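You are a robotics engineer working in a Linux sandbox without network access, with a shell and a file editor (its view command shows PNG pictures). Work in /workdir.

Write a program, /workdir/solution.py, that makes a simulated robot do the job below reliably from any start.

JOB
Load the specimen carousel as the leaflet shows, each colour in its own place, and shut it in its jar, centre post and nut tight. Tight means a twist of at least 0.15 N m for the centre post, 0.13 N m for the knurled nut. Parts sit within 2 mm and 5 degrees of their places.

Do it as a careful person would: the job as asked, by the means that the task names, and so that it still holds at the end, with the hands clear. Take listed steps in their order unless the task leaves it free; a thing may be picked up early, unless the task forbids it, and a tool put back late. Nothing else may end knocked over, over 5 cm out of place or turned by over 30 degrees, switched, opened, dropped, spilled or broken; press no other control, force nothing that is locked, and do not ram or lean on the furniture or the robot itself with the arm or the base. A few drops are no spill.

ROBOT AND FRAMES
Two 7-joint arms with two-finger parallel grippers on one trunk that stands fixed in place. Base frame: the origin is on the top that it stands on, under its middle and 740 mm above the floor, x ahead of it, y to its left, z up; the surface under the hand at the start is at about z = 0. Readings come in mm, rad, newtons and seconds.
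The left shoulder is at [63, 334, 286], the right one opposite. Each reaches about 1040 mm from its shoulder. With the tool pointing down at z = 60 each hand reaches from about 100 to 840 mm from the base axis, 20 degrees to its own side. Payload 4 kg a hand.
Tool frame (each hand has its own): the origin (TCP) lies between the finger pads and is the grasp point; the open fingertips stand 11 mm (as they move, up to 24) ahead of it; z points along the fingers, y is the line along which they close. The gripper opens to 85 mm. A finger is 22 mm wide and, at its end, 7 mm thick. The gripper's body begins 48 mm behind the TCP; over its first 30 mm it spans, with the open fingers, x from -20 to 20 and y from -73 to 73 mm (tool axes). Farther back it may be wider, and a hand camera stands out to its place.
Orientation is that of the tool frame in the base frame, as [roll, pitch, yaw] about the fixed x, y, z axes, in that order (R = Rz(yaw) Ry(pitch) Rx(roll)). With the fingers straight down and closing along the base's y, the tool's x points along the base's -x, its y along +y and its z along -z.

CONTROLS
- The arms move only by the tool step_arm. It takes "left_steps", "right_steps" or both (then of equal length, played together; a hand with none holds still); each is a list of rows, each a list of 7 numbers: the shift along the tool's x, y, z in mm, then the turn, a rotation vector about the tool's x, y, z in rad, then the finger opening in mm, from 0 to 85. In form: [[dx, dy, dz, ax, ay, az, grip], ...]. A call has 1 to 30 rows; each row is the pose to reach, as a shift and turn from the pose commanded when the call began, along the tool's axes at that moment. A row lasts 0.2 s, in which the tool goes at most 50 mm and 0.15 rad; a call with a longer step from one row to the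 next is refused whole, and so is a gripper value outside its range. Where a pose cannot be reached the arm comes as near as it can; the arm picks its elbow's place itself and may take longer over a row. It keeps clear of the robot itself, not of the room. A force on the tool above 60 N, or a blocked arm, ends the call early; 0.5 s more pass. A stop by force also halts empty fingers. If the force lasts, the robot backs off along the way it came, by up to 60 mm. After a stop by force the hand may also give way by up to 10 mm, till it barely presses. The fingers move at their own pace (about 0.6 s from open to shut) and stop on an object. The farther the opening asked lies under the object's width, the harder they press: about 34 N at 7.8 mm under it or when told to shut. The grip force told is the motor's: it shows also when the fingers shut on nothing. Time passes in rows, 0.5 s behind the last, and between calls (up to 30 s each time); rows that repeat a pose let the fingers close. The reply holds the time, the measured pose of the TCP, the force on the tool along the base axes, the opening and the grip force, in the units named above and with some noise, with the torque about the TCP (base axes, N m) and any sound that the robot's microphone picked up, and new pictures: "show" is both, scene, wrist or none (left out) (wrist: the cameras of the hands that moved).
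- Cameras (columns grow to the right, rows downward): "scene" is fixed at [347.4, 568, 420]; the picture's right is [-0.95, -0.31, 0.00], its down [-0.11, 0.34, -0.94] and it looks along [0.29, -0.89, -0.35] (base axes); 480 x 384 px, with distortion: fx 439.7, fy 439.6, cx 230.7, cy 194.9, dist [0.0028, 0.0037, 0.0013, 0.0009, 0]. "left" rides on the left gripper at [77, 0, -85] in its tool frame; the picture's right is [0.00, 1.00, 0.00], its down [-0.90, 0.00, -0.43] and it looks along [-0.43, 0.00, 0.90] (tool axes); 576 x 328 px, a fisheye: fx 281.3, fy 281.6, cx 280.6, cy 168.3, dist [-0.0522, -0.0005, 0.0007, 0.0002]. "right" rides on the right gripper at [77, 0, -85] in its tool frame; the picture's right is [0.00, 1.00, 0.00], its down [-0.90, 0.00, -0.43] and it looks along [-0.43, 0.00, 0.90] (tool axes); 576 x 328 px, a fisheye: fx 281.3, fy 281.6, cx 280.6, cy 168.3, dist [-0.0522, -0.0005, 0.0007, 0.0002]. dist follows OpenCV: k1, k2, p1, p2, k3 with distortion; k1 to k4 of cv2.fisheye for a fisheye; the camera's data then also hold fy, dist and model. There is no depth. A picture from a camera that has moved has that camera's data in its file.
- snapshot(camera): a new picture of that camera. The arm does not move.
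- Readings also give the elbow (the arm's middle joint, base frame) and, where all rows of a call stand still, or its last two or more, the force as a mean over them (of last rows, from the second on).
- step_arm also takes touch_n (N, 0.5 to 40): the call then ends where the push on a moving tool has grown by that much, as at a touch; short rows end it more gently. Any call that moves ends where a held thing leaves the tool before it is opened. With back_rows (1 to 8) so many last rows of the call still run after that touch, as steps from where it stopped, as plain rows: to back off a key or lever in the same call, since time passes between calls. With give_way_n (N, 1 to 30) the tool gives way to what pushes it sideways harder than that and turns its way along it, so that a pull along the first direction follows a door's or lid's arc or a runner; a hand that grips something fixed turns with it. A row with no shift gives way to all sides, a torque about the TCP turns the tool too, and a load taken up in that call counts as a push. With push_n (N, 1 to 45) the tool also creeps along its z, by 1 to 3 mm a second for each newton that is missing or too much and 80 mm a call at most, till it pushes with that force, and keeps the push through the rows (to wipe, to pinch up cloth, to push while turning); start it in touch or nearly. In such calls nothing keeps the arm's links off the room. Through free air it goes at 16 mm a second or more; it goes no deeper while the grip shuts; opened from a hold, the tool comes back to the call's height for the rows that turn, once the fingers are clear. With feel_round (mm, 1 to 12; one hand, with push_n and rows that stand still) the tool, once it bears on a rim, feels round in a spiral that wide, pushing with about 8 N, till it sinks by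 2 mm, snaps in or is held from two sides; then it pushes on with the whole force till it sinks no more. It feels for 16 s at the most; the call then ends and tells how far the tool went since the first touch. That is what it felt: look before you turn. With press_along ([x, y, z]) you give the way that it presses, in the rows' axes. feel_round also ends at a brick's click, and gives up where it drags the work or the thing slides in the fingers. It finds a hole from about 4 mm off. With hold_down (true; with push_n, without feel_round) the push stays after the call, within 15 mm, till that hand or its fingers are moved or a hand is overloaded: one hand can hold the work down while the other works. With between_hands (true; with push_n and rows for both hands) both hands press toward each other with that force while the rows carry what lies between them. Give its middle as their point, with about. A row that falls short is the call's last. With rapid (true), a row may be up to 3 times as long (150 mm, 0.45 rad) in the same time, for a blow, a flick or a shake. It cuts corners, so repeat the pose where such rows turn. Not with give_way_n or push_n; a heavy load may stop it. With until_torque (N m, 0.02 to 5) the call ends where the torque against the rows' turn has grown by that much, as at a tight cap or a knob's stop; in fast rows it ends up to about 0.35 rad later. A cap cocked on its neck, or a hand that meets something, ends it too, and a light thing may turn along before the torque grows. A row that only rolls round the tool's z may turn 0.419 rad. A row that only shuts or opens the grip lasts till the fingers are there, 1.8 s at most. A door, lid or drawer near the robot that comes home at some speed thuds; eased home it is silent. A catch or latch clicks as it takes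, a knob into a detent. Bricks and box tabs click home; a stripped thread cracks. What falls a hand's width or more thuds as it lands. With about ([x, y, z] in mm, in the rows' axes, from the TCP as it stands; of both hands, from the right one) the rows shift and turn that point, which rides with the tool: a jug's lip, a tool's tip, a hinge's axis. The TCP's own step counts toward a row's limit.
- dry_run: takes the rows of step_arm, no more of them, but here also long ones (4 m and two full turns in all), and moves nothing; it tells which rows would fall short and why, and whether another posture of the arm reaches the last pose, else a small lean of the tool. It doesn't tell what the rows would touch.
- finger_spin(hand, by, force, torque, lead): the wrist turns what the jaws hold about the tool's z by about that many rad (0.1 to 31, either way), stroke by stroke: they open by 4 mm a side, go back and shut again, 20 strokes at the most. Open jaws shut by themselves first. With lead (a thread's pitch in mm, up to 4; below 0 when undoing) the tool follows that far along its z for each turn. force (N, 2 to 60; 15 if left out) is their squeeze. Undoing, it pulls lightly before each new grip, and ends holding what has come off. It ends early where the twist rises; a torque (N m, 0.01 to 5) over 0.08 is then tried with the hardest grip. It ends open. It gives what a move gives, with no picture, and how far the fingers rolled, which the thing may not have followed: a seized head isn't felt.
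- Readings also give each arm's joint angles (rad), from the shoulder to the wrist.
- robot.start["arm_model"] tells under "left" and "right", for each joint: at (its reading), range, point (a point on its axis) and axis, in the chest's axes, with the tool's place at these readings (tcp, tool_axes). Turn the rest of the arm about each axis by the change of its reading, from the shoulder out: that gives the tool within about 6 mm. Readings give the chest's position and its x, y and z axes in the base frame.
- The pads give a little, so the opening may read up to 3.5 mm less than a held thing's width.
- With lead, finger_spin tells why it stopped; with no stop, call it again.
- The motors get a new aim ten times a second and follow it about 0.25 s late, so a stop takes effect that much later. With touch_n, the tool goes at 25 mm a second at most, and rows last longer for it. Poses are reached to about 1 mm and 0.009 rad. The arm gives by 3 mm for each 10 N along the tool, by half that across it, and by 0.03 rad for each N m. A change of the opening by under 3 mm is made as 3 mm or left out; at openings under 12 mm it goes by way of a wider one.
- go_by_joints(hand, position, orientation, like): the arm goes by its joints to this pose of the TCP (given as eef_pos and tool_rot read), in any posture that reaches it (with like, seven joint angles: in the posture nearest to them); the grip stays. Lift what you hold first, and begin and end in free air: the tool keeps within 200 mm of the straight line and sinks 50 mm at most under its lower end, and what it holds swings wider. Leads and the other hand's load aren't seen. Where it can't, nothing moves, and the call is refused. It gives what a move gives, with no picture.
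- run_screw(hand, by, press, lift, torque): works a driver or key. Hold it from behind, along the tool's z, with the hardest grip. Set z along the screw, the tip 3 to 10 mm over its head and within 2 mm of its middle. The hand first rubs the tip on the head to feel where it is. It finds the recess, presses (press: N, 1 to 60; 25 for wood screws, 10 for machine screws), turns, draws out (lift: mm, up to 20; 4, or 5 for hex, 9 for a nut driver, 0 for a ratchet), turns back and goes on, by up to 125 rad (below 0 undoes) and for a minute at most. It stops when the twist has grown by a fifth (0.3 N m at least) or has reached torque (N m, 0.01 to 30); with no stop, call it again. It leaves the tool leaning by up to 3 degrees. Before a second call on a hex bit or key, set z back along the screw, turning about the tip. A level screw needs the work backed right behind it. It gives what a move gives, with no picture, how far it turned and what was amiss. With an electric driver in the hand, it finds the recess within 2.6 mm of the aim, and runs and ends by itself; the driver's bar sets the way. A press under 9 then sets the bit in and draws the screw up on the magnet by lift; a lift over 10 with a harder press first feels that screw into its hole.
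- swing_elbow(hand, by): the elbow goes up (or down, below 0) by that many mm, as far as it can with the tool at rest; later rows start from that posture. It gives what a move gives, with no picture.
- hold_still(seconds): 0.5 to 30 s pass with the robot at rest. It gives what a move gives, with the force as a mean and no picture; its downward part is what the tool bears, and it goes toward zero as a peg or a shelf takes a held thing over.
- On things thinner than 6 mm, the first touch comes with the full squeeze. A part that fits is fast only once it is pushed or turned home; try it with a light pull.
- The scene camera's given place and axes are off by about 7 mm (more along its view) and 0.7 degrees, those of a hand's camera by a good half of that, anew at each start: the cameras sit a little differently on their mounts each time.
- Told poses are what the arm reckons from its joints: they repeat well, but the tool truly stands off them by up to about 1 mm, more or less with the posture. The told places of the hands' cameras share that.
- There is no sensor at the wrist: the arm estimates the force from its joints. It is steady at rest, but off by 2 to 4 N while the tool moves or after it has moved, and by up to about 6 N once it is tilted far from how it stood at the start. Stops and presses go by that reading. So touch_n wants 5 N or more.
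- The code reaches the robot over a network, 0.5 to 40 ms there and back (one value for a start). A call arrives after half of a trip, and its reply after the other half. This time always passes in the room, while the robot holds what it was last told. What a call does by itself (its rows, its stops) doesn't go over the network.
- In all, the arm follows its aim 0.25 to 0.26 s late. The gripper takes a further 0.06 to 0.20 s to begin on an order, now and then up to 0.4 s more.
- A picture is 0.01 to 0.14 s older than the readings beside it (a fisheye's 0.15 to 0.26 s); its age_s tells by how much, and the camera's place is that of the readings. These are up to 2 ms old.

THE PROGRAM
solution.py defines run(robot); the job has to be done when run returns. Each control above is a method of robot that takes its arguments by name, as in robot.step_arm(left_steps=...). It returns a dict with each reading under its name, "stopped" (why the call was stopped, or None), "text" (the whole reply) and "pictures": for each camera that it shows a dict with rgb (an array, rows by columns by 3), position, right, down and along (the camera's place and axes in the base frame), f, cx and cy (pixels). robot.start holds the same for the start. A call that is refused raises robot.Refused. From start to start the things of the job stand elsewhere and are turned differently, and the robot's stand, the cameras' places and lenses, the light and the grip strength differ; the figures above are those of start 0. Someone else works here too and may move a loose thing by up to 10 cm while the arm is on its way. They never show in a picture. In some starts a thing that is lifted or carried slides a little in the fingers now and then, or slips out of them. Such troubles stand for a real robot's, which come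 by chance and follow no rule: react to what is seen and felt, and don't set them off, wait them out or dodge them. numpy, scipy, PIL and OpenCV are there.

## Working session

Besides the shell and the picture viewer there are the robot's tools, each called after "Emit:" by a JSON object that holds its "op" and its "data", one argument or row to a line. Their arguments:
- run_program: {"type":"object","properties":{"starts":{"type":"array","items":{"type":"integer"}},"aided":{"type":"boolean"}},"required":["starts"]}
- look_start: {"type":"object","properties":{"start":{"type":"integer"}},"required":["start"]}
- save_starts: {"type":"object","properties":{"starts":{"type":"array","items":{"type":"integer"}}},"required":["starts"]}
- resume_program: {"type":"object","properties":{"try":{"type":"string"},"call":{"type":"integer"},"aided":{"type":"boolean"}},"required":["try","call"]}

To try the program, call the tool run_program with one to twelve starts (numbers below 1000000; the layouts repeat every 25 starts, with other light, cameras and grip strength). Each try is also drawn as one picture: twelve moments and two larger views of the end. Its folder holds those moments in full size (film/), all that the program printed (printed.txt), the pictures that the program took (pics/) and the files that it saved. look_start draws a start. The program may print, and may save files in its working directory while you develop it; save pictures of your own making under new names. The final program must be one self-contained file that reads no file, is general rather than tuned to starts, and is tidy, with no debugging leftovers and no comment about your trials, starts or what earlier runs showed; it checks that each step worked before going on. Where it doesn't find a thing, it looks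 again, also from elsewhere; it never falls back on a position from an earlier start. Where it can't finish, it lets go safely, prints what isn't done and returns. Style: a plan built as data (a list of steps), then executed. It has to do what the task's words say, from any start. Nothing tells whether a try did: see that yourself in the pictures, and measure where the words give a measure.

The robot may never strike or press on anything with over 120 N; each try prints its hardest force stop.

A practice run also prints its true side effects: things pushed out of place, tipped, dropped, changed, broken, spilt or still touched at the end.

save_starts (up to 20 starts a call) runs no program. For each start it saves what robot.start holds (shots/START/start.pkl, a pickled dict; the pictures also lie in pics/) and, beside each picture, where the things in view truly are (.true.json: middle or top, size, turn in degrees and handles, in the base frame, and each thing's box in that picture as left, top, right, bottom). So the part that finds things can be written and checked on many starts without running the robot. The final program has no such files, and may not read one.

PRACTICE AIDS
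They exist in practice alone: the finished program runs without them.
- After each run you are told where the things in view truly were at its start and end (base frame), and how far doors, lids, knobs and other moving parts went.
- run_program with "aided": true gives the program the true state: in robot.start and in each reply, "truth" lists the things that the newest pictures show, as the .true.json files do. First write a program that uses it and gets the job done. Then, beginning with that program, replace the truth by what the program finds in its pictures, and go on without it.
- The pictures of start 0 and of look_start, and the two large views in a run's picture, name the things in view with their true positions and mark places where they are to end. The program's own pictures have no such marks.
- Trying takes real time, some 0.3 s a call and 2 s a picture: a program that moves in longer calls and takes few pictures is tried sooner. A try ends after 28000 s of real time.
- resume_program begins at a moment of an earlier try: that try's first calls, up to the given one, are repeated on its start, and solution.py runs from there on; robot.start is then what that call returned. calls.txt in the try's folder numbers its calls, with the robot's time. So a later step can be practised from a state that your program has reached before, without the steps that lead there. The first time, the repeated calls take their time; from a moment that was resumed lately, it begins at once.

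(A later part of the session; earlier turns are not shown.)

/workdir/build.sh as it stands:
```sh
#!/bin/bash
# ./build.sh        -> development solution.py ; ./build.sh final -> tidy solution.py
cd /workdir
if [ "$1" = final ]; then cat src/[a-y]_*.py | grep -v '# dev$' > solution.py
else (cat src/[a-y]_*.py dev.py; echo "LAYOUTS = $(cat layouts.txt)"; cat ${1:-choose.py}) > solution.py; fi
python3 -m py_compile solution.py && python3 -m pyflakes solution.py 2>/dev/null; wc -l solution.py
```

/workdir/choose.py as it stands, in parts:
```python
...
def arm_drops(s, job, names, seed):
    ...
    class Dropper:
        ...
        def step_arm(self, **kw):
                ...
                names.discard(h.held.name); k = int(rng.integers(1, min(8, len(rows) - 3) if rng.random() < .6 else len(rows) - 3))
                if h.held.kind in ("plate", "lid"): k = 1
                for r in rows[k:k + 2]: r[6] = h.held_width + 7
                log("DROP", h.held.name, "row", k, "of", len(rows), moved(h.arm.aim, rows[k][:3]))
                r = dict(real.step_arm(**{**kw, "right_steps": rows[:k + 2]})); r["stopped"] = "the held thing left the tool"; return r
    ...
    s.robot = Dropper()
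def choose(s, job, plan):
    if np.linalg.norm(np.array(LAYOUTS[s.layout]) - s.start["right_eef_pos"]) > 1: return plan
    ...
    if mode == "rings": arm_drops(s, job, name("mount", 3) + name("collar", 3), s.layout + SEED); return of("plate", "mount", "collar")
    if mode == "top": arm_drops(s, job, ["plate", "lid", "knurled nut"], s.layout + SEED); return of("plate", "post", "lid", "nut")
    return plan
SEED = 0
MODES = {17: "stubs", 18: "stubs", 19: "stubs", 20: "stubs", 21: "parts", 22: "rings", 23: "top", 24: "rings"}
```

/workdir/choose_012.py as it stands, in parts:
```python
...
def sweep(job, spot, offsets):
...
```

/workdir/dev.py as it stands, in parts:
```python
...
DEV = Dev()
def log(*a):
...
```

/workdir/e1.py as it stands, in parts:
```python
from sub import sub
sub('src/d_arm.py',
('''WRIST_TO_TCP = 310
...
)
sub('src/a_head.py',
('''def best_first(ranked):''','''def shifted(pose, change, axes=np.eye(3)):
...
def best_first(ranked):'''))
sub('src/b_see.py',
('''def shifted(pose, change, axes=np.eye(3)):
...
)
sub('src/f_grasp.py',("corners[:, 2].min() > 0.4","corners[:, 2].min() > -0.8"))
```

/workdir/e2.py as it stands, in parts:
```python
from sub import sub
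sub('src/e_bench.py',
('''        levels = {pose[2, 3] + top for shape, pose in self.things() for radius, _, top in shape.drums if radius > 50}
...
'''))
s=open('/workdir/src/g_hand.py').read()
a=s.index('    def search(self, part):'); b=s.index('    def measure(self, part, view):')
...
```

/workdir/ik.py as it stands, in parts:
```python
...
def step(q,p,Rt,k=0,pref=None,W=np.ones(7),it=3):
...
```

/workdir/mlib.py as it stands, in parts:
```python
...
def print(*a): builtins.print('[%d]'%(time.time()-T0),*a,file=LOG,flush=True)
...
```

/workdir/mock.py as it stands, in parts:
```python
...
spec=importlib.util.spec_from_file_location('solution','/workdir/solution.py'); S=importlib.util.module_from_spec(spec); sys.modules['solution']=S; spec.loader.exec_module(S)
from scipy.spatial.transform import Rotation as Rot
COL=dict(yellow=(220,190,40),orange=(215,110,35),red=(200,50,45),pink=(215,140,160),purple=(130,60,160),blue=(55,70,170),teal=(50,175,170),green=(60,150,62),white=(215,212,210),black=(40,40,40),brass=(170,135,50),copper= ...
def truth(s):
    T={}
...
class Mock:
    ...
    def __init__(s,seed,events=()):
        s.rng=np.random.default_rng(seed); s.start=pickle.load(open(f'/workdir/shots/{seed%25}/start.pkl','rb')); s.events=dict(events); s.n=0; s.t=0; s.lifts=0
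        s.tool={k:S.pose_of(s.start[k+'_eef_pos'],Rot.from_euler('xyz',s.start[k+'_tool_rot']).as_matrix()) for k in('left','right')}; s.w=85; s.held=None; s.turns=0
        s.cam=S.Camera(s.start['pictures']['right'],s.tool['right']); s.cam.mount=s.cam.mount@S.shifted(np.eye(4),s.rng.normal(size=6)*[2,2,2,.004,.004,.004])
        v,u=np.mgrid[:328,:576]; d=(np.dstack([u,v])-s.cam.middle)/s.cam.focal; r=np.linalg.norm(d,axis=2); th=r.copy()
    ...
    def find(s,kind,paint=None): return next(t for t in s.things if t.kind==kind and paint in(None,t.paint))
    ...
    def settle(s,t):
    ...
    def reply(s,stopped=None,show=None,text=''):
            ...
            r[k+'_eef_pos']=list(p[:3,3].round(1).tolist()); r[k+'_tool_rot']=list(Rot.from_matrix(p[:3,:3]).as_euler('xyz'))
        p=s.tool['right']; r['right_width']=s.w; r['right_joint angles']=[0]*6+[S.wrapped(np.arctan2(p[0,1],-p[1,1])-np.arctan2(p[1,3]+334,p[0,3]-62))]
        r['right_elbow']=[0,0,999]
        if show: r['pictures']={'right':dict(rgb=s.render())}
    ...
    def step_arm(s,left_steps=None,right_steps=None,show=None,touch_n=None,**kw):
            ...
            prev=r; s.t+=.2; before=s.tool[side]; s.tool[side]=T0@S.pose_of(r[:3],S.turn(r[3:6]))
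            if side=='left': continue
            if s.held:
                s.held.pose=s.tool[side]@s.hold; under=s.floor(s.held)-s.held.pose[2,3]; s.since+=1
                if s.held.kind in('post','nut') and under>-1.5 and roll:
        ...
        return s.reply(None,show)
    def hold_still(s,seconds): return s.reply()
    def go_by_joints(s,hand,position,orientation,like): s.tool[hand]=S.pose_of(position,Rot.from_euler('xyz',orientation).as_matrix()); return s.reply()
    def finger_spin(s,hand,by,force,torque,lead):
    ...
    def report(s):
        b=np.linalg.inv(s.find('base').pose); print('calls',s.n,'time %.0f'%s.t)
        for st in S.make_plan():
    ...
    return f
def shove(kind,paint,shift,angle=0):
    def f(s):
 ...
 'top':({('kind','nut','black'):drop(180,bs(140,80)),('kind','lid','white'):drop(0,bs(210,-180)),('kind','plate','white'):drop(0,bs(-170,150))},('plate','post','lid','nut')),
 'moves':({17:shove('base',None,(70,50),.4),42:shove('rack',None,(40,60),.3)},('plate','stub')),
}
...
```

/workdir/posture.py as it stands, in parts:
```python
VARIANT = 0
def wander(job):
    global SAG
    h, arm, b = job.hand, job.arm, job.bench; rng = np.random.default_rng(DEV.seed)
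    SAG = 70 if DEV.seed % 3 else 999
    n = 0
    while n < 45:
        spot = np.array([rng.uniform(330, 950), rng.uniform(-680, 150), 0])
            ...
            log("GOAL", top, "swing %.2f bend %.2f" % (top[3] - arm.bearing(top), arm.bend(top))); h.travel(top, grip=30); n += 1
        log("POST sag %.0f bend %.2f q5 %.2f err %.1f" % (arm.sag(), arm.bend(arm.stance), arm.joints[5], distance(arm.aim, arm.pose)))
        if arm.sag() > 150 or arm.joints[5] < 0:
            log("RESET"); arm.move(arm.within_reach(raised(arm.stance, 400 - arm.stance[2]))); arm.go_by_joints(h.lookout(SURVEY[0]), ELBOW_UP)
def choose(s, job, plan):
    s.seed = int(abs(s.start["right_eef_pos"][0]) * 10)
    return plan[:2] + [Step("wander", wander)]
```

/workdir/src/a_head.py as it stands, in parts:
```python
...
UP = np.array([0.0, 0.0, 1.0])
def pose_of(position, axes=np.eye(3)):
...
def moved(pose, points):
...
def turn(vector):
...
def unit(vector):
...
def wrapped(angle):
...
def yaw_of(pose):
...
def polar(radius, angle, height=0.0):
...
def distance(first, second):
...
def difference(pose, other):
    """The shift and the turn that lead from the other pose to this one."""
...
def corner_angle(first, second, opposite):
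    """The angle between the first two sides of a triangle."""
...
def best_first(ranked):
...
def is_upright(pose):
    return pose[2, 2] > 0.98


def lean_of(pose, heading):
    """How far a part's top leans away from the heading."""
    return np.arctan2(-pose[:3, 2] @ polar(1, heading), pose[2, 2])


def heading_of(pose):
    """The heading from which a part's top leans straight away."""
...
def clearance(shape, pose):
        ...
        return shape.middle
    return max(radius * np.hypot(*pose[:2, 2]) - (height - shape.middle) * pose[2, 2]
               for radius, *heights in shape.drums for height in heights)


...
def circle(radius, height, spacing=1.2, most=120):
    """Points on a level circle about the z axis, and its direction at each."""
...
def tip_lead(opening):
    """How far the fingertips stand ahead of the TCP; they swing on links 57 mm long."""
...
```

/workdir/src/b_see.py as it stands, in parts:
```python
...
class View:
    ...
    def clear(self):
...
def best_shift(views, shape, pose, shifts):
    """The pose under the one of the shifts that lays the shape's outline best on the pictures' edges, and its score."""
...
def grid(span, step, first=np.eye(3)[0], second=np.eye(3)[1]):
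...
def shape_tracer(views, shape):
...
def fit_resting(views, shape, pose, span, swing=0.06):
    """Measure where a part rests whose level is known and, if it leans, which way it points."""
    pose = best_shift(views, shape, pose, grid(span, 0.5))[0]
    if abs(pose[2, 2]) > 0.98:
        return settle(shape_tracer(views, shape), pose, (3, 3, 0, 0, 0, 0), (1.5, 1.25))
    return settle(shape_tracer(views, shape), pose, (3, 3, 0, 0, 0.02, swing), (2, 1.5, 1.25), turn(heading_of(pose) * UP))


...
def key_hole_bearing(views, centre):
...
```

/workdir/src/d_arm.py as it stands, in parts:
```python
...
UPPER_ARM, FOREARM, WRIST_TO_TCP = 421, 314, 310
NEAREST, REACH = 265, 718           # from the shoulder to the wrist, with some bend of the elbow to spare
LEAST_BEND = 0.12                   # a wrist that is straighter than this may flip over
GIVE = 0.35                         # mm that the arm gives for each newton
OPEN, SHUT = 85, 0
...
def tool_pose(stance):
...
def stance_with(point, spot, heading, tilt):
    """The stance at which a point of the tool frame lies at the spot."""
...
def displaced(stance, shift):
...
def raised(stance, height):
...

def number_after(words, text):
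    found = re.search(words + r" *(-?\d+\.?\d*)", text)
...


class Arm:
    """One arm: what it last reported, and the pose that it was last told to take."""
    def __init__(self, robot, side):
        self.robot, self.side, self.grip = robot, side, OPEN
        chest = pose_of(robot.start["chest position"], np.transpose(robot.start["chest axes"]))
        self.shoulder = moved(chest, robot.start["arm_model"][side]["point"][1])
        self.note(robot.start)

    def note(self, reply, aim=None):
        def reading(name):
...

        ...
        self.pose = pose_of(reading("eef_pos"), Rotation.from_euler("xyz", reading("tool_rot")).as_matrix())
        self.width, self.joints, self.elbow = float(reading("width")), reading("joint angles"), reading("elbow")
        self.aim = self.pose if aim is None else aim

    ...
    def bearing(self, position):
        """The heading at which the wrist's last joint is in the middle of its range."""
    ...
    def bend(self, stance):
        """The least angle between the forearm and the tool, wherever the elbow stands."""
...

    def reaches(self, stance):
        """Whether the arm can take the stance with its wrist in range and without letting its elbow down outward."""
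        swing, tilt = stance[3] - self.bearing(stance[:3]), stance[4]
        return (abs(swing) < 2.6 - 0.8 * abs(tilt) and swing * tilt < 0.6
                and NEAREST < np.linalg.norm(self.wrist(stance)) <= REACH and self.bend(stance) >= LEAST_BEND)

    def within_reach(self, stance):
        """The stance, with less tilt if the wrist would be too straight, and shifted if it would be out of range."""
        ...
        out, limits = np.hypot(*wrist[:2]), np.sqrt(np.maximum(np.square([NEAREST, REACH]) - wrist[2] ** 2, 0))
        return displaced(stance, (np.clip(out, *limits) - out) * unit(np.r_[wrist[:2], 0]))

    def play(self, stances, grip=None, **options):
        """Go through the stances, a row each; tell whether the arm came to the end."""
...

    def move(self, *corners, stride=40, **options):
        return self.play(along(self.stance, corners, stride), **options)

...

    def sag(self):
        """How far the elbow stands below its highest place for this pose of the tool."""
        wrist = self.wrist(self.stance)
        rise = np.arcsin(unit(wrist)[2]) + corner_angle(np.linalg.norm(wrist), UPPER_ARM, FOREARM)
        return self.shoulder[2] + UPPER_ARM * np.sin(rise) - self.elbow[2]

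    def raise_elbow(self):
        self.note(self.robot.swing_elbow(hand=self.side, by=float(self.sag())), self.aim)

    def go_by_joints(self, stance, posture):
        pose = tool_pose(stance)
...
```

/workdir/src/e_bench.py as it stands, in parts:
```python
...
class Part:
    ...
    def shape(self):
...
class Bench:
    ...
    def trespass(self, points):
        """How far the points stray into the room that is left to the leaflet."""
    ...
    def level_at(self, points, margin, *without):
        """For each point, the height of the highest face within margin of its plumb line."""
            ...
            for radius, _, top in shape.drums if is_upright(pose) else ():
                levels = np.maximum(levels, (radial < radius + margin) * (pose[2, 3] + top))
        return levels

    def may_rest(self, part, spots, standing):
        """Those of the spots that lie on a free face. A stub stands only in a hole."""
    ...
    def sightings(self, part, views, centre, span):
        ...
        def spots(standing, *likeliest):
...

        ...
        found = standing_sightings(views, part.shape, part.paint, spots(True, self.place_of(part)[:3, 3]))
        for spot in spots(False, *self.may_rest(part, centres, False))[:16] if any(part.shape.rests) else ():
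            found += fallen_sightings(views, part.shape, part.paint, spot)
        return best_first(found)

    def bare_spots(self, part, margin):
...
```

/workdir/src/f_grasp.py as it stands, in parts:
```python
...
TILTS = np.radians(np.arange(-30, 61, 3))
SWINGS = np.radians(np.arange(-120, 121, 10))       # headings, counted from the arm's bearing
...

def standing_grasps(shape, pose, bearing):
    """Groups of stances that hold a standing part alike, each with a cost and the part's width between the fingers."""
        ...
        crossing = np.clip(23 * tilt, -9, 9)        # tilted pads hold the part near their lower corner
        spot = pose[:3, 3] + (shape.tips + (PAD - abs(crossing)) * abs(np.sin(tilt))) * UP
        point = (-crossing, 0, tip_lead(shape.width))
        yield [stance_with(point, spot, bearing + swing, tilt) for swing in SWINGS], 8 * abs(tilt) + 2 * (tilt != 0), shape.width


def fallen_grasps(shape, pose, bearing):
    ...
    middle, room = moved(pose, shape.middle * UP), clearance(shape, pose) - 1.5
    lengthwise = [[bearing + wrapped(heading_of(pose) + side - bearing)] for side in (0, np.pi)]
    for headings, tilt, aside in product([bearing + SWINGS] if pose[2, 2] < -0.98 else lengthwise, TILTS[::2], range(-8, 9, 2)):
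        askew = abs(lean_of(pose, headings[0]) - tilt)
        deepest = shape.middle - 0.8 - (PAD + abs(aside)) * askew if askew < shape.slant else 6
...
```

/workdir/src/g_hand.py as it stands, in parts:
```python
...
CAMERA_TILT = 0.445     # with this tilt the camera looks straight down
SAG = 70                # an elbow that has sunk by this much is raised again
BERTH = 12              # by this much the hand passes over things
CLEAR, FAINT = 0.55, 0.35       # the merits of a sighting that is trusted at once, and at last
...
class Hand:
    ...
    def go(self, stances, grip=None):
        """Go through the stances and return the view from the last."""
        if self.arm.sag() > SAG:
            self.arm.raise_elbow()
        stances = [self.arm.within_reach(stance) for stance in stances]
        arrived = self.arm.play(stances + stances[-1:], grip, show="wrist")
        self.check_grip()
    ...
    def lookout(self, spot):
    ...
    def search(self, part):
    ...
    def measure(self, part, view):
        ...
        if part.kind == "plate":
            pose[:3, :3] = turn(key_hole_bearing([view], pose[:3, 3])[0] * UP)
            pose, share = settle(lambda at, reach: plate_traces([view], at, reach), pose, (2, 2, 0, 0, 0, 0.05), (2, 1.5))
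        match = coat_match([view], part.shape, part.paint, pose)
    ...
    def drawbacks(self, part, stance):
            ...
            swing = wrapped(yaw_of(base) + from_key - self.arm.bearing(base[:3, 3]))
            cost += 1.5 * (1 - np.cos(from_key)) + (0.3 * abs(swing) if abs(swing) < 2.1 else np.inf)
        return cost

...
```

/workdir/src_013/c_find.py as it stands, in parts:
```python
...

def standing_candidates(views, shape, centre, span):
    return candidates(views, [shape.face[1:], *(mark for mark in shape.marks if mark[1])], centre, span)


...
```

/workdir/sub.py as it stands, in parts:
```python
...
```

```bash
cd /workdir; python3 --version; cat > e3.py <<'E'
from sub import sub
sub('src/d_arm.py',
('''GIVE = 0.35 ''','''SAG = 100                           # the elbow may sink so far below its highest place
GIVE = 0.35 '''),
('''def number_after(words, text):''','''def elbow_room(elbow):
    """How well the upper arm clears the leaflet's top, close by on its right; the elbow counts from the shoulder."""
    return elbow[2] + max(elbow[1], -130) - 15


def number_after(words, text):'''),
('''        chest = pose_of(robot.start["chest position"], np.transpose(robot.start["chest axes"]))
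        self.shoulder = moved(chest, robot.start["arm_model"][side]["point"][1])
''','''        self.chest = pose_of(robot.start["chest position"], np.transpose(robot.start["chest axes"]))
        self.model = {name: np.array(values, float) for name, values in robot.start["arm_model"][side].items()}
        self.shoulder = moved(self.chest, self.model["point"][1])
'''),
('''        self.width, self.joints, self.elbow = float(reading("width")), reading("joint angles"), reading("elbow")
''','''        self.width, self.joints = float(reading("width")), reading("joint angles")
'''),
('''    def reaches(self, stance):
        """Whether the arm can take the stance with its wrist in range and without letting its elbow down outward."""
        swing, tilt = stance[3] - self.bearing(stance[:3]), stance[4]
        return (abs(swing) < 2.6 - 0.8 * abs(tilt) and swing * tilt < 0.6
                and NEAREST < np.linalg.norm(self.wrist(stance)) <= REACH and self.bend(stance) >= LEAST_BEND)
''','''    def highest_elbow(self, stance):
        wrist = self.wrist(stance)
        rise = np.arcsin(unit(wrist)[2]) + corner_angle(np.linalg.norm(wrist), UPPER_ARM, FOREARM)
        return UPPER_ARM * polar(np.cos(rise), np.arctan2(wrist[1], wrist[0]), np.sin(rise))

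    def reaches(self, stance):
        """Whether the arm can take the stance with its wrist in range and its elbow clear."""
        return (abs(stance[3] - self.bearing(stance[:3])) < 2.6 - 0.8 * abs(stance[4])
                and NEAREST < np.linalg.norm(self.wrist(stance)) <= REACH
                and self.bend(stance) >= LEAST_BEND and elbow_room(self.highest_elbow(stance)) >= 20)
'''),
('''        return displaced(stance, (np.clip(out, *limits) - out) * unit(np.r_[wrist[:2], 0]))
''','''        outward = unit(np.r_[wrist[:2], 0])
        stance = displaced(stance, (np.clip(out, *limits) - out) * outward)
        while elbow_room(self.highest_elbow(stance)) < 15:
            stance = displaced(stance, -3 * outward)
        return stance

    def links(self, joints):
        """The tool's pose at these joint angles, a point on each joint's axis, and the axes."""
        frame, points, axes = self.chest, [], []
        for point, axis, angle in zip(self.model["point"], self.model["axis"], joints - self.model["at"]):
            points.append(moved(frame, point))
            axes.append(frame[:3, :3] @ axis)
            frame = frame @ pose_of(point, turn(angle * axis)) @ pose_of(-point)
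        return frame @ pose_of(self.model["tcp"], self.model["tool_axes"].T), np.array(points), np.array(axes)

    def rows_with_elbow_up(self, stances):
        """How many of the stances the arm goes through, by the least turns of its joints, before its elbow is too low."""
        joints = self.joints
        for count, stance in enumerate(stances):
            for _ in range(3):
                pose, points, axes = self.links(joints)
                jacobian = np.vstack([np.cross(axes, pose[:3, 3] - points).T, axes.T])
                joints = joints + np.linalg.pinv(jacobian) @ difference(tool_pose(stance), pose)
            elbow = points[3] - self.shoulder
            if self.highest_elbow(stance)[2] - elbow[2] > (SAG if elbow_room(elbow) > 0 else 10):
                return count
        return len(stances)
'''),
('''    def move(self, *corners''','''    def sweep(self, stances, grip, **options):
        """Play the stances, with a halt to raise the elbow wherever it would sink too far."""
        while (count := self.rows_with_elbow_up(stances) or 1) < len(stances):
            if not self.play(stances[:count], grip):
                return False
            sag = self.shoulder[2] + self.highest_elbow(self.stance)[2] - self.reply[f"{self.side}_elbow"][2]
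            self.note(self.robot.swing_elbow(hand=self.side, by=float(max(sag, 5))), self.aim)
            stances = stances[count:]
        return self.play(stances, grip, **options)

    def move(self, *corners'''),
('''    def sag(self):
        """How far the elbow stands below its highest place for this pose of the tool."""
        wrist = self.wrist(self.stance)
        rise = np.arcsin(unit(wrist)[2]) + corner_angle(np.linalg.norm(wrist), UPPER_ARM, FOREARM)
        return self.shoulder[2] + UPPER_ARM * np.sin(rise) - self.elbow[2]

    def raise_elbow(self):
        self.note(self.robot.swing_elbow(hand=self.side, by=float(self.sag())), self.aim)

''',''))
sub('src/g_hand.py',
('''        if self.arm.sag() > SAG:
            self.arm.raise_elbow()
''',''),
('''SAG = 70                # an elbow that has sunk by this much is raised again
''',''),
("self.arm.play(stances + stances[-1:], grip","self.arm.sweep(stances + stances[-1:], grip"))
sub('mock.py',
("from scipy.spatial.transform import Rotation as Rot\n","from scipy.spatial.transform import Rotation as Rot\nimport ik\n"),
("s.held=None; s.turns=0\n","s.held=None; s.turns=0; s.q=np.array(s.start['right_joint angles']); s.swings=0; s.worst=999\n"),
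("r['right_joint angles']=[0]*6+[S.wrapped(np.arctan2(p[0,1],-p[1,1])-np.arctan2(p[1,3]+334,p[0,3]-62))]","r['right_joint angles']=s.q.tolist()"),
("r['right_elbow']=[0,0,999]","r['right_elbow']=ik.fk(s.q)[3][3].tolist()"),
("            if side=='left': continue\n","""            if side=='left': continue
            s.follow()
"""),
("    def hold_still(s,seconds)","""    def follow(s):
        T=s.tool['right']; s.q=ik.step(s.q,T[:3,3],T[:3,:3],it=4); p,Rm,_,P=ik.fk(s.q); e=P[3]-P[1]; room=e[2]+max(e[1],-130); s.worst=min(s.worst,room)
        if room<-5 or s.q[5]<.03 or np.linalg.norm(p-T[:3,3])>3 or abs(s.q[[0,2,4,6]]).max()>3: print('MOCK posture call',s.n+1,'room %.0f'%room,s.q.round(2),T[:3,3].round(),'off %.0f'%np.linalg.norm(p-T[:3,3]))
    def swing_elbow(s,hand,by):
        T=s.tool[hand]; s.swings+=1; s.t+=2; z0=ik.fk(s.q)[3][3,2]
        for _ in range(200):
            n=np.linalg.svd(ik.fk(s.q)[2])[2][-1]*.02; z,q=max(((ik.fk(s.q+d)[3][3,2],s.q+d) for d in(n,-n)),key=lambda a:a[0])
            if z<ik.fk(s.q)[3][3,2]+.05 or z>z0+by: break
            s.q=ik.step(q,T[:3,3],T[:3,:3])
        return s.reply()
    def hold_still(s,seconds)"""),
("Rot.from_euler('xyz',orientation).as_matrix()); return s.reply()","Rot.from_euler('xyz',orientation).as_matrix()); T=s.tool[hand]; s.q=ik.step(np.array(like),T[:3,3],T[:3,:3],it=30); return s.reply()"),
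("print('calls',s.n,","print('swings',s.swings,'room %.0f'%s.worst,'calls',s.n,"))
sub('posture.py',("    global SAG\n",""),("    SAG = 70 if DEV.seed % 3 else 999\n",""),("while n < 45","while n < MOVES"),("VARIANT = 0","VARIANT = 0; MOVES = 400"),
('''        log("POST sag %.0f bend %.2f q5 %.2f err %.1f" % (arm.sag(), arm.bend(arm.stance), arm.joints[5], distance(arm.aim, arm.pose)))
        if arm.sag() > 150 or arm.joints[5] < 0:
            log("RESET"); arm.move(arm.within_reach(raised(arm.stance, 400 - arm.stance[2]))); arm.go_by_joints(h.lookout(SURVEY[0]), ELBOW_UP)
''','''        e = arm.reply["right_elbow"] - arm.shoulder
        log("POST sag %.0f room %.0f q5 %.2f err %.1f" % (arm.highest_elbow(arm.stance)[2] - e[2], elbow_room(e), arm.joints[5], distance(arm.aim, arm.pose)))
'''),("    s.seed =","    global ATTEMPTS; ATTEMPTS = 2\n    s.seed ="))
E
python3 e3.py; ./build.sh posture.py && timeout 550 python3 -u mock.py 3 none 2>&1 | cut -c1-150 | tail -28; grep '#3 ' runs/014_start3/log.txt | cut -c1-250;  grep '#3 ' /tmp/mock/none/log.txt | cut -c1-250
```

```text
Python 3.13.15
1796 solution.py
MOCK posture call 162 room 593 [ 1.49  0.72  0.3   2.4   1.45  0.64 -3.04] [ 362. -135.   85.] off 0
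The carousel is loaded and shut in its jar.
swings 65 room 15 calls 669 time 1836
plate 315.8; centre post 170.1; black mount 181.3; red mount 229.0; green mount 353.4; black mount's collar 212.9; red mount's collar 187.6; green mou
real 92
[36]   #3 go_b[0] {} t=11.2 p=[407.8, -169.6, 340.7] rot=[-3.141, -0.447, -0.002] F=[0.0, -1.2, -1.2] Tz=-0.01 w=85.2/0 q=[ 0.38 -0.08 -0.24  1.92  0.29  0.95 -0.75] 
[0]   #3 go_b[0] {} t=3.6 p=[407.6, -169.8, 340.6] rot=[3.142, -0.445, 0.0] F=[0.0, 0.0, 0.0] Tz=0.00 w=85.0/0 q=[ 0.51 -0.08 -0.12  1.92  0.3   0.95 -0.76] 
```

```bash
cd /workdir; python3 - <<'E'
import re,glob,numpy as np
for f in sorted(glob.glob('runs/0*/log.txt')):
    L=open(f).read().split('\n'); calls=[(i,l) for i,l in enumerate(L) if re.search(r'#\d+ ',l)]
    for k,(i,l) in enumerate(calls):
        if 'left the tool' in l:
            g=lambda l:(float(re.search(r't=(\S+)',l)[1]),np.array(eval(re.search(r'p=(\[.*?\])',l)[1])))
            t1,p1=g(l); t0,p0=g(calls[k-1][1]); step=[x for x in L[:i] if 'STEP' in x][-1]
            print(f[5:17],re.search(r'#\d+ \S+',l)[0],step[-34:],'dt %.1f'%(t1-t0),'from',p0.round(),'moved',(p1-p0).round(),re.search(r'row \d+',l)[0] if 'row ' in l else '')
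E
```

```text
010_start220 #15 step[17] == STEP put the plate in its place dt 1.4 from [ 319. -117.   37.] moved [ 20. -21.  77.] row 5
010_start220 #43 step[14]  === STEP put the lid in its place dt 1.8 from [ 743. -544.   78.] moved [-36.  30. 107.] row 6
011_start302 #15 step[17] == STEP put the plate in its place dt 1.3 from [ 321. -126.   36.] moved [ 12. -12.  77.] row 5
011_start308 #72 step[9]  black mount's collar in its place dt 2.1 from [ 901. -408.   27.] moved [-117.   15.   23.] row 7
013_start413 #136 step[2] STEP put the red stub in its place dt 0.9 from [ 572. -447.   64.] moved [-1.  0. 28.] row 2
013_start415 #175 step[22]  === STEP put the lid in its place dt 2.0 from [ 766. -537.   79.] moved [-89.  74.  58.] row 8
```

```bash
cd /workdir; ./build.sh choose.py; for sc in none stubs; do (timeout 560 python3 -u mock.py 5 $sc 2>&1 | cut -c1-330 | tail -22 > /tmp/m_$sc.txt) & done; wait; cat /tmp/m_none.txt /tmp/m_stubs.txt
```

```text
1800 solution.py
The carousel is loaded and shut in its jar.
swings 1 room 3 calls 195 time 743
plate 0.0; centre post 0.0; black mount 0.0; red mount 0.0; green mount 0.1; black mount's collar 0.1; red mount's collar 0.1; green mount's collar 0.1; yellow stub 1.3; black stub 1.4; orange stub 1.4; blue stub 1.2; white stub 1.4; red stub 1.4; teal stub 1.4; pink stub 1.3; green stub 1.4; purple stub 1.3; lid 0.0; knurled nu
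real 40
MOCK drop stub yellow 180 [ 560. -155.    0.]
put the yellow stub in its place: the yellow stub slipped out of the fingers
MOCK hand hits rack black call 42
MOCK release stub yellow lean 102 -> 97 fall 0.0 [ 550. -175.    9.]
MOCK release stub yellow lean 49 -> 47 fall 0.0 [ 550. -175.    8.]
MOCK drop stub black 97 [ 600. -195.    0.]
put the black stub in its place: the black stub slipped out of the fingers
MOCK release stub black lean 46 -> 47 fall 0.0 [ 598. -196.    8.]
MOCK drop stub orange 47 [ 520. -175.    0.]
put the orange stub in its place: the orange stub slipped out of the fingers
MOCK drop stub blue 97 [ 580. -391.   30.]
put the blue stub in its place: the blue stub slipped out of the fingers
MOCK release stub blue lean 49 -> 47 fall 0.0 [ 610. -445.    8.]
MOCK drop stub white 180 [ 580. -219.    0.]
put the white stub in its place: the white stub slipped out of the fingers
MOCK release stub white lean 102 -> 97 fall 0.0 [ 550. -205.    9.]
MOCK release stub white lean 49 -> 47 fall 0.0 [ 550. -205.    8.]
The carousel is loaded and shut in its jar.
swings 6 room 68 calls 314 time 641
plate 0.0; centre post 162.7; black mount 255.5; red mount 139.9; green mount 392.2; black mount's collar 299.0; red mount's collar 263.8; green mount's collar 322.2; yellow stub 1.3; black stub 1.6; orange stub 1.7; blue stub 1.7; white stub 1.7; red stub 1.4; teal stub 1.4; pink stub 1.4; green stub 1.4; purple stub 1.3; lid 2
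real 340
```

```bash
cd /workdir; cat > e4.py <<'E'
from sub import sub
sub('src/a_head.py',
('''    return pose[2, 2] > 0.98


''','''    return pose[2, 2] > 0.9


def slope_of(pose):
    """The sine of the angle between a part's axis and the vertical."""
    return np.hypot(*pose[:2, 2])


'''),
("radius * np.hypot(*pose[:2, 2])","radius * slope_of(pose)"))
sub('src/b_see.py',
('''    """Measure where a part rests whose level is known and, if it leans, which way it points."""
    pose = best_shift(views, shape, pose, grid(span, 0.5))[0]
    if abs(pose[2, 2]) > 0.98:
        return settle(shape_tracer(views, shape), pose, (3, 3, 0, 0, 0, 0), (1.5, 1.25))
    return settle(shape_tracer(views, shape), pose, (3, 3, 0, 0, 0.02, swing), (2, 1.5, 1.25), turn(heading_of(pose) * UP))
''','''    """Measure where a part rests: flat on a known level, propped up on one side, or fallen over and pointing some way."""
    tracer, pose = shape_tracer(views, shape), best_shift(views, shape, pose, grid(span, 0.5))[0]
    if slope_of(pose) < 0.01:
        return settle(tracer, pose, (3, 3, 0, 0, 0, 0), (1.5, 1.25))
    if is_upright(pose):
        return settle(tracer, pose, (3, 3, 2, 0.02, 0.02, 0), (4, 2, 1.25))
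    return settle(tracer, pose, (3, 3, 0, 0, 0.02, swing), (2, 1.5, 1.25), turn(heading_of(pose) * UP))
'''))
sub('src/c_find.py',
('''def standing_candidates(views, shape, centre, span):
    return candidates(views, [shape.face[1:], *(mark for mark in shape.marks if mark[1])], centre, span)
''','''def standing_candidates(views, shape, centre, span, blur=1.0):
    return candidates(views, [shape.face[1:], *(mark for mark in shape.marks if mark[1])], centre, span, blur)
'''))
sub('src/e_bench.py',
("(pose[2, 3] + top))\n        return levels","(pose[2, 3] + top + radius * slope_of(pose)))\n        return levels"),
('''        for spot in spots(False, *self.may_rest(part, centres, False))[:16] if any(part.shape.rests) else ():
            found += fallen_sightings(views, part.shape, part.paint, spot)
        return best_first(found)
''','''        if not any(part.shape.rests):
            return best_first(found + self.propped_sightings(part, views, centre, span))
        for spot in spots(False, *self.may_rest(part, centres, False))[:16]:
            found += fallen_sightings(views, part.shape, part.paint, spot)
        return best_first(found)

    def propped(self, part, spot):
        """The pose of a wide part over the spot, with its edge on whatever stands there."""
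        radius, spot = part.shape.radius, spot * (1, 1, 0)
        rim = circle(radius - 2, 0)[0]
        levels = self.level_at(spot + rim, 0, part)
        uphill = unit(levels @ rim)
        lean = np.arctan((levels / (radius + rim @ uphill)).max())
        return pose_of(spot + radius * np.sin(lean) * UP, turn(lean * np.cross(uphill, UP)))

    def propped_sightings(self, part, views, centre, span):
        """The poses in which a wide part may have come down with its edge on something, each with its merit."""
        ranked = [entry for height in (8, 16)
                  for entry in standing_candidates(views, part.shape, np.r_[centre[:2], height], span, 2.0)]
        guesses = [self.propped(part, spot) for _, spot in best_first(ranked)[:40] if not self.trespass(spot)]
        guesses = [pose for pose in guesses if is_upright(pose) and slope_of(pose) > 0.01
                   and coat_match(views, part.shape, part.paint, pose) > 0.3]
        fits = [fit_resting(views, part.shape, pose, 8) for pose in guesses[:6]]
        return [(share * coat_match(views, part.shape, part.paint, pose), pose) for pose, share in fits]
'''))
sub('src/f_grasp.py',
('''def standing_grasps(shape, pose, bearing):''','''def headings_for(pose, bearing):
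    """The headings at which the fingers close on a part's diameter."""
    if slope_of(pose) < 0.01:
        return bearing + SWINGS
    return bearing + wrapped(heading_of(pose) + np.array([0, np.pi]) - bearing)


def standing_grasps(shape, pose, bearing):'''),
('''        spot = pose[:3, 3] + (shape.tips + (PAD - abs(crossing)) * abs(np.sin(tilt))) * UP
        point = (-crossing, 0, tip_lead(shape.width))
        yield [stance_with(point, spot, bearing + swing, tilt) for swing in SWINGS], 8 * abs(tilt) + 2 * (tilt != 0), shape.width
''','''        spot = moved(pose, (shape.tips + (PAD - abs(crossing)) * abs(np.sin(tilt)) + PAD * slope_of(pose)) * UP)
        point = (-crossing, 0, tip_lead(shape.width))
        stances = [stance_with(point, spot, heading, tilt) for heading in headings_for(pose, bearing)]
        yield stances, 8 * abs(tilt) + 2 * (tilt != 0), shape.width
'''),
('''    lengthwise = [[bearing + wrapped(heading_of(pose) + side - bearing)] for side in (0, np.pi)]
    for headings, tilt, aside in product([bearing + SWINGS] if pose[2, 2] < -0.98 else lengthwise, TILTS[::2], range(-8, 9, 2)):
''','''    groups = headings_for(pose, bearing).reshape(1 if slope_of(pose) < 0.01 else 2, -1)
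    for headings, tilt, aside in product(groups, TILTS[::2], range(-8, 9, 2)):
'''))
sub('src/g_hand.py',
("            pose[:3, :3] = turn(key_hole_bearing([view], pose[:3, 3])[0] * UP)\n",
 "            pose = pose @ pose_of(0, turn((key_hole_bearing([view], pose[:3, 3])[0] - yaw_of(pose)) * UP))\n"),
("else np.inf)\n        return cost","else REGRIP)\n        return cost"))
sub('mock.py',
("def shove(","""def prop(d,h):
    def f(s,t):
        b=s.find('base').pose[:3,3]; u=S.unit((b-t.pose[:3,3])*(1,1,0)); R=t.shape.radius; lean=np.arctan(h/(d-(95 if h<20 else 75)+R)); s.held=None
        t.pose=S.pose_of(b-d*u+R*np.sin(lean)*S.UP,S.turn(lean*np.cross(u,S.UP))@t.pose[:3,:3]); print('MOCK prop',t.kind,t.pose[:3,3].round(),'%.2f'%lean)
    return f
def shove("""),
(" 'moves':"," 'prop':({('kind','lid','white'):prop(160,30),('kind','plate','white'):prop(150,15)},('plate','post','lid')),\n 'moves':"))
sub('choose.py',('''                if h.held.kind in ("plate", "lid"): k = 1
''','''                if h.held.kind in ("plate", "lid"):
                    d = rng.uniform(135, 180); k = next(i for i, r in enumerate(rows) if np.linalg.norm((moved(h.arm.aim, r[:3]) - job.bench.base.pose[:3, 3])[:2]) < d + 25)
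'''))
E
python3 e4.py; grep -n "0\.98\|is_upright" src/*.py | cut -c1-170; ./build.sh choose.py; for sd in 5 8; do (timeout 560 python3 -u mock.py $sd prop 2>&1 | cut -c1-130 | tail -22 > /tmp/m_$sd.txt; grep -E "seems|close|measure (plate|lid)|hold (plate|lid)|grasp (plate|lid)" /tmp/mock/prop/log.txt | cut -c1-170 >> /tmp/m_$sd.txt); done; cat /tmp/m_5.txt /tmp/m_8.txt
```

```text
src/a_head.py:139:def is_upright(pose):
src/a_head.py:160:    if is_upright(pose):
src/b_see.py:184:    if is_upright(pose):
src/b_see.py:254:    if not valid.all() or grey.min() > 0.6 * np.median(grey) or dark[1:-1, 1:-1].sum() < 0.98 * dark.sum():
src/e_bench.py:26:        return self.kind == "stub" and self.pose is not None and is_upright(self.pose) and self.pose[2, 3] == RACK_TOP
src/e_bench.py:70:        prints = [moved(pose, circle(shape.drums[0][0], 0, 20)[0])[:, :2] for shape, pose in self.things() if is_upright(pose)]
src/e_bench.py:98:            for radius, _, top in shape.drums if is_upright(pose) else ():
src/e_bench.py:189:        guesses = [pose for pose in guesses if is_upright(pose) and slope_of(pose) > 0.01
src/g_hand.py:148:        for stances, cost, width in (standing_grasps if is_upright(part.pose) else fallen_grasps)(part.shape, part.pose, bearing):
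src/g_hand.py:187:        if not (arrived and (width - 3.5 if is_upright(part.pose) else 4) < self.arm.width < width + 2):
src/h_job.py:136:        return part.pose is not None and is_upright(part.pose) and distance(part.pose, self.bench.place_of(part)) < 2.5
1837 solution.py
MOCK prop plate [ 477. -216.    9.] 0.11
put the plate in its place: the plate slipped out of the fingers
MOCK prop lid [ 671. -456.   15.] 0.17
put the lid in its place: the lid slipped out of the fingers
The carousel is loaded and shut in its jar.
swings 0 room 28 calls 55 time 254
plate 0.0; centre post 0.0; black mount 255.5; red mount 139.9; green mount 392.2; black mount's collar 299.0; red mount's collar 
real 26
[16] grasp plate [ 408.92 -132.03   36.28    0.18    0.  ] width 22.0 opening 34.0
[16] measure plate shift [0.09 0.08 0.  ] share 1.00 paint 1.00
[16] grasp plate [ 409.01 -131.95   36.28    0.88    0.  ] width 22.0 opening 34.0
[16] measure plate shift [-0.02 -0.1   0.  ] share 1.00 paint 1.00
[20] seems plate 0.83 [ 476.36 -215.79    8.83] 0.99
[21] close 0.82 [ 476. -216.    9.] 0.99
[21] grasp plate [ 475.73 -215.15   46.26   -0.82    0.  ] width 22.0 opening 34.0
[21] measure plate shift [ 0.08 -0.09  0.01] share 0.97 paint 1.00
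[21] grasp plate [ 475.82 -215.27   46.26    2.33    0.  ] width 22.0 opening 34.0
[21] measure plate shift [-0.04  0.12 -0.05] share 1.00 paint 1.00
[21] hold plate [-1.44 -0.18 37.4 ] shift [0.02 0.21 0.  ] 0.89 free [ 0.05  0.21 -0.1 ] [ 0.    0.03 -0.  ] 0.89
[22] grasp lid [ 749.95 -569.95   78.9    -0.33    0.1 ] width 28.0 opening 40.0
[22] measure lid shift [-0.06  0.01  0.  ] share 0.97 paint 1.00
[25] seems lid 0.95 [ 674.01 -459.89   14.76] 0.99
[25] close 0.91 [ 674. -460.   15.] 0.99
[25] grasp lid [ 676.91 -464.     94.06   -0.97    0.  ] width 28.0 opening 40.0
[25] measure lid shift [-0.09 -0.06  0.12] share 0.96 paint 1.00
[26] hold lid [-9.45  0.15 78.95] shift [ 0.05 -0.02 -0.  ] 0.95 free [-0.03 -0.02 -0.04] [ 0.   -0.11 -0.  ] 0.95
MOCK prop plate [ 440. -272.    9.] 0.11
put the plate in its place: the plate slipped out of the fingers
MOCK prop lid [ 664. -486.   15.] 0.17
put the lid in its place: the lid slipped out of the fingers
The carousel is loaded and shut in its jar.
swings 0 room 27 calls 60 time 264
plate 0.0; centre post 0.1; black mount 295.6; red mount 134.1; green mount 334.7; black mount's collar 260.5; red mount's collar 
real 31
[16] grasp plate [ 306.98 -135.95   36.28    0.16    0.  ] width 22.0 opening 34.0
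[16] measure plate shift [ 0.05 -0.01  0.  ] share 1.00 paint 1.00
[16] grasp plate [ 307.03 -135.96   36.28    0.86    0.  ] width 22.0 opening 34.0
[16] measure plate shift [-0.03 -0.1   0.  ] share 1.00 paint 1.00
[20] seems plate 0.73 [ 439.92 -271.29    8.85] 0.99
[21] close 0.83 [ 440. -271.    9.] 0.99
[21] grasp plate [ 439.24 -270.55   46.33   -0.76    0.  ] width 22.0 opening 34.0
[22] measure plate shift [ 0.09 -0.08 -0.09] share 0.93 paint 1.00
[22] grasp plate [ 439.33 -270.63   46.24    2.38    0.  ] width 22.0 opening 34.0
[22] measure plate shift [-0.06  0.09  0.04] share 1.00 paint 1.00
[22] hold plate [-1.47 -0.13 37.44] shift [-0.05  0.13  0.  ] 0.89 free [-0.04  0.12 -0.02] [-0. -0.  0.] 0.89
[23] grasp lid [ 749.91 -570.12   78.9    -0.33    0.1 ] width 28.0 opening 40.0
[23] measure lid shift [-0.    0.15  0.  ] share 0.98 paint 1.00
[26] seems lid 0.49 [ 668.46 -488.78   10.35] 0.99
[26] close 0.52 [ 669. -489.   11.] 0.99
[26] seems lid 0.49 [ 668.46 -488.78   10.35] 0.99
[26] seems lid 0.37 [ 547.66 -374.72   16.05] 1.00
[27] close 0.11 [ 579. -417.   20.] 0.98
[27] seems lid 0.26 [ 671.42 -487.75    0.  ] 1.00
[27] seems lid 0.16 [ 670.92 -498.58    0.  ] 1.00
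[27] seems lid 0.15 [ 605.73 -384.37   19.07] 0.98
[30] seems lid 0.98 [ 667.49 -488.81   14.46] 0.99
[30] seems lid 0.98 [ 667.43 -488.99   14.81] 0.99
[30] seems lid 0.22 [ 665.58 -480.68    0.  ] 1.00
[30] seems lid 0.17 [ 627.16 -402.97   18.16] 0.98
[30] seems lid 0.17 [ 634.06 -424.76   28.79] 0.94
[30] seems lid 0.17 [ 631.11 -406.46   15.05] 1.00
[30] grasp lid [ 671.35 -491.51   89.95   -0.74    0.  ] width 28.0 opening 40.0
[30] measure lid shift [-1.97  0.69  4.07] share 0.97 paint 1.00
[30] grasp lid [ 670.96 -492.5    94.13   -0.76    0.  ] width 28.0 opening 40.0
[30] measure lid shift [ 0.05  0.1  -0.  ] share 0.97 paint 1.00
[30] hold lid [-9.3  -0.07 78.92] shift [-0.03 -0.01  0.  ] 0.96 free [-0.04 -0.02 -0.07] [ 0.   -0.04 -0.  ] 0.97
```

```bash
cd /workdir; python3 - <<'E'
from sub import sub
p=open('posture.py').read(); w=p[p.index('def wander'):p.index('def choose')]
sub('choose.py',("def choose(s, job, plan):",w+"def choose(s, job, plan):"),
('''    if mode == "top":''','''    if mode == "wide": arm_drops(s, job, ["plate", "lid"], s.layout + SEED); return of("plate", "lid")
    if mode == "wander": global ATTEMPTS; ATTEMPTS = 2; s.seed = s.layout + SEED; return plan[:2] + [Step("wander", wander)]
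    if mode == "top":'''),
("SEED = 0","SEED = 100; MOVES = 70"),
('''{17: "stubs", 18: "stubs", 19: "stubs", 20: "stubs", 21: "parts", 22: "rings", 23: "top", 24: "rings"}''',
 '''{1: "wander", 2: "wander", 0: "wide", 3: "wide", 4: "wide", 5: "rings", 6: "stubs", 7: "stubs", 8: "stubs", 9: "rings", 10: "parts", 11: "stubs"}'''))
E
./build.sh choose.py; timeout 300 python3 -u mock.py 3 none 2>&1 | cut -c1-130 | tail -3
```

```text
1857 solution.py
swings 0 room 27 calls 46 time 90
plate 0.0; centre post 170.1; black mount 181.3; red mount 229.0; green mount 353.4; black mount's collar 212.9; red mount's colla
real 25
```

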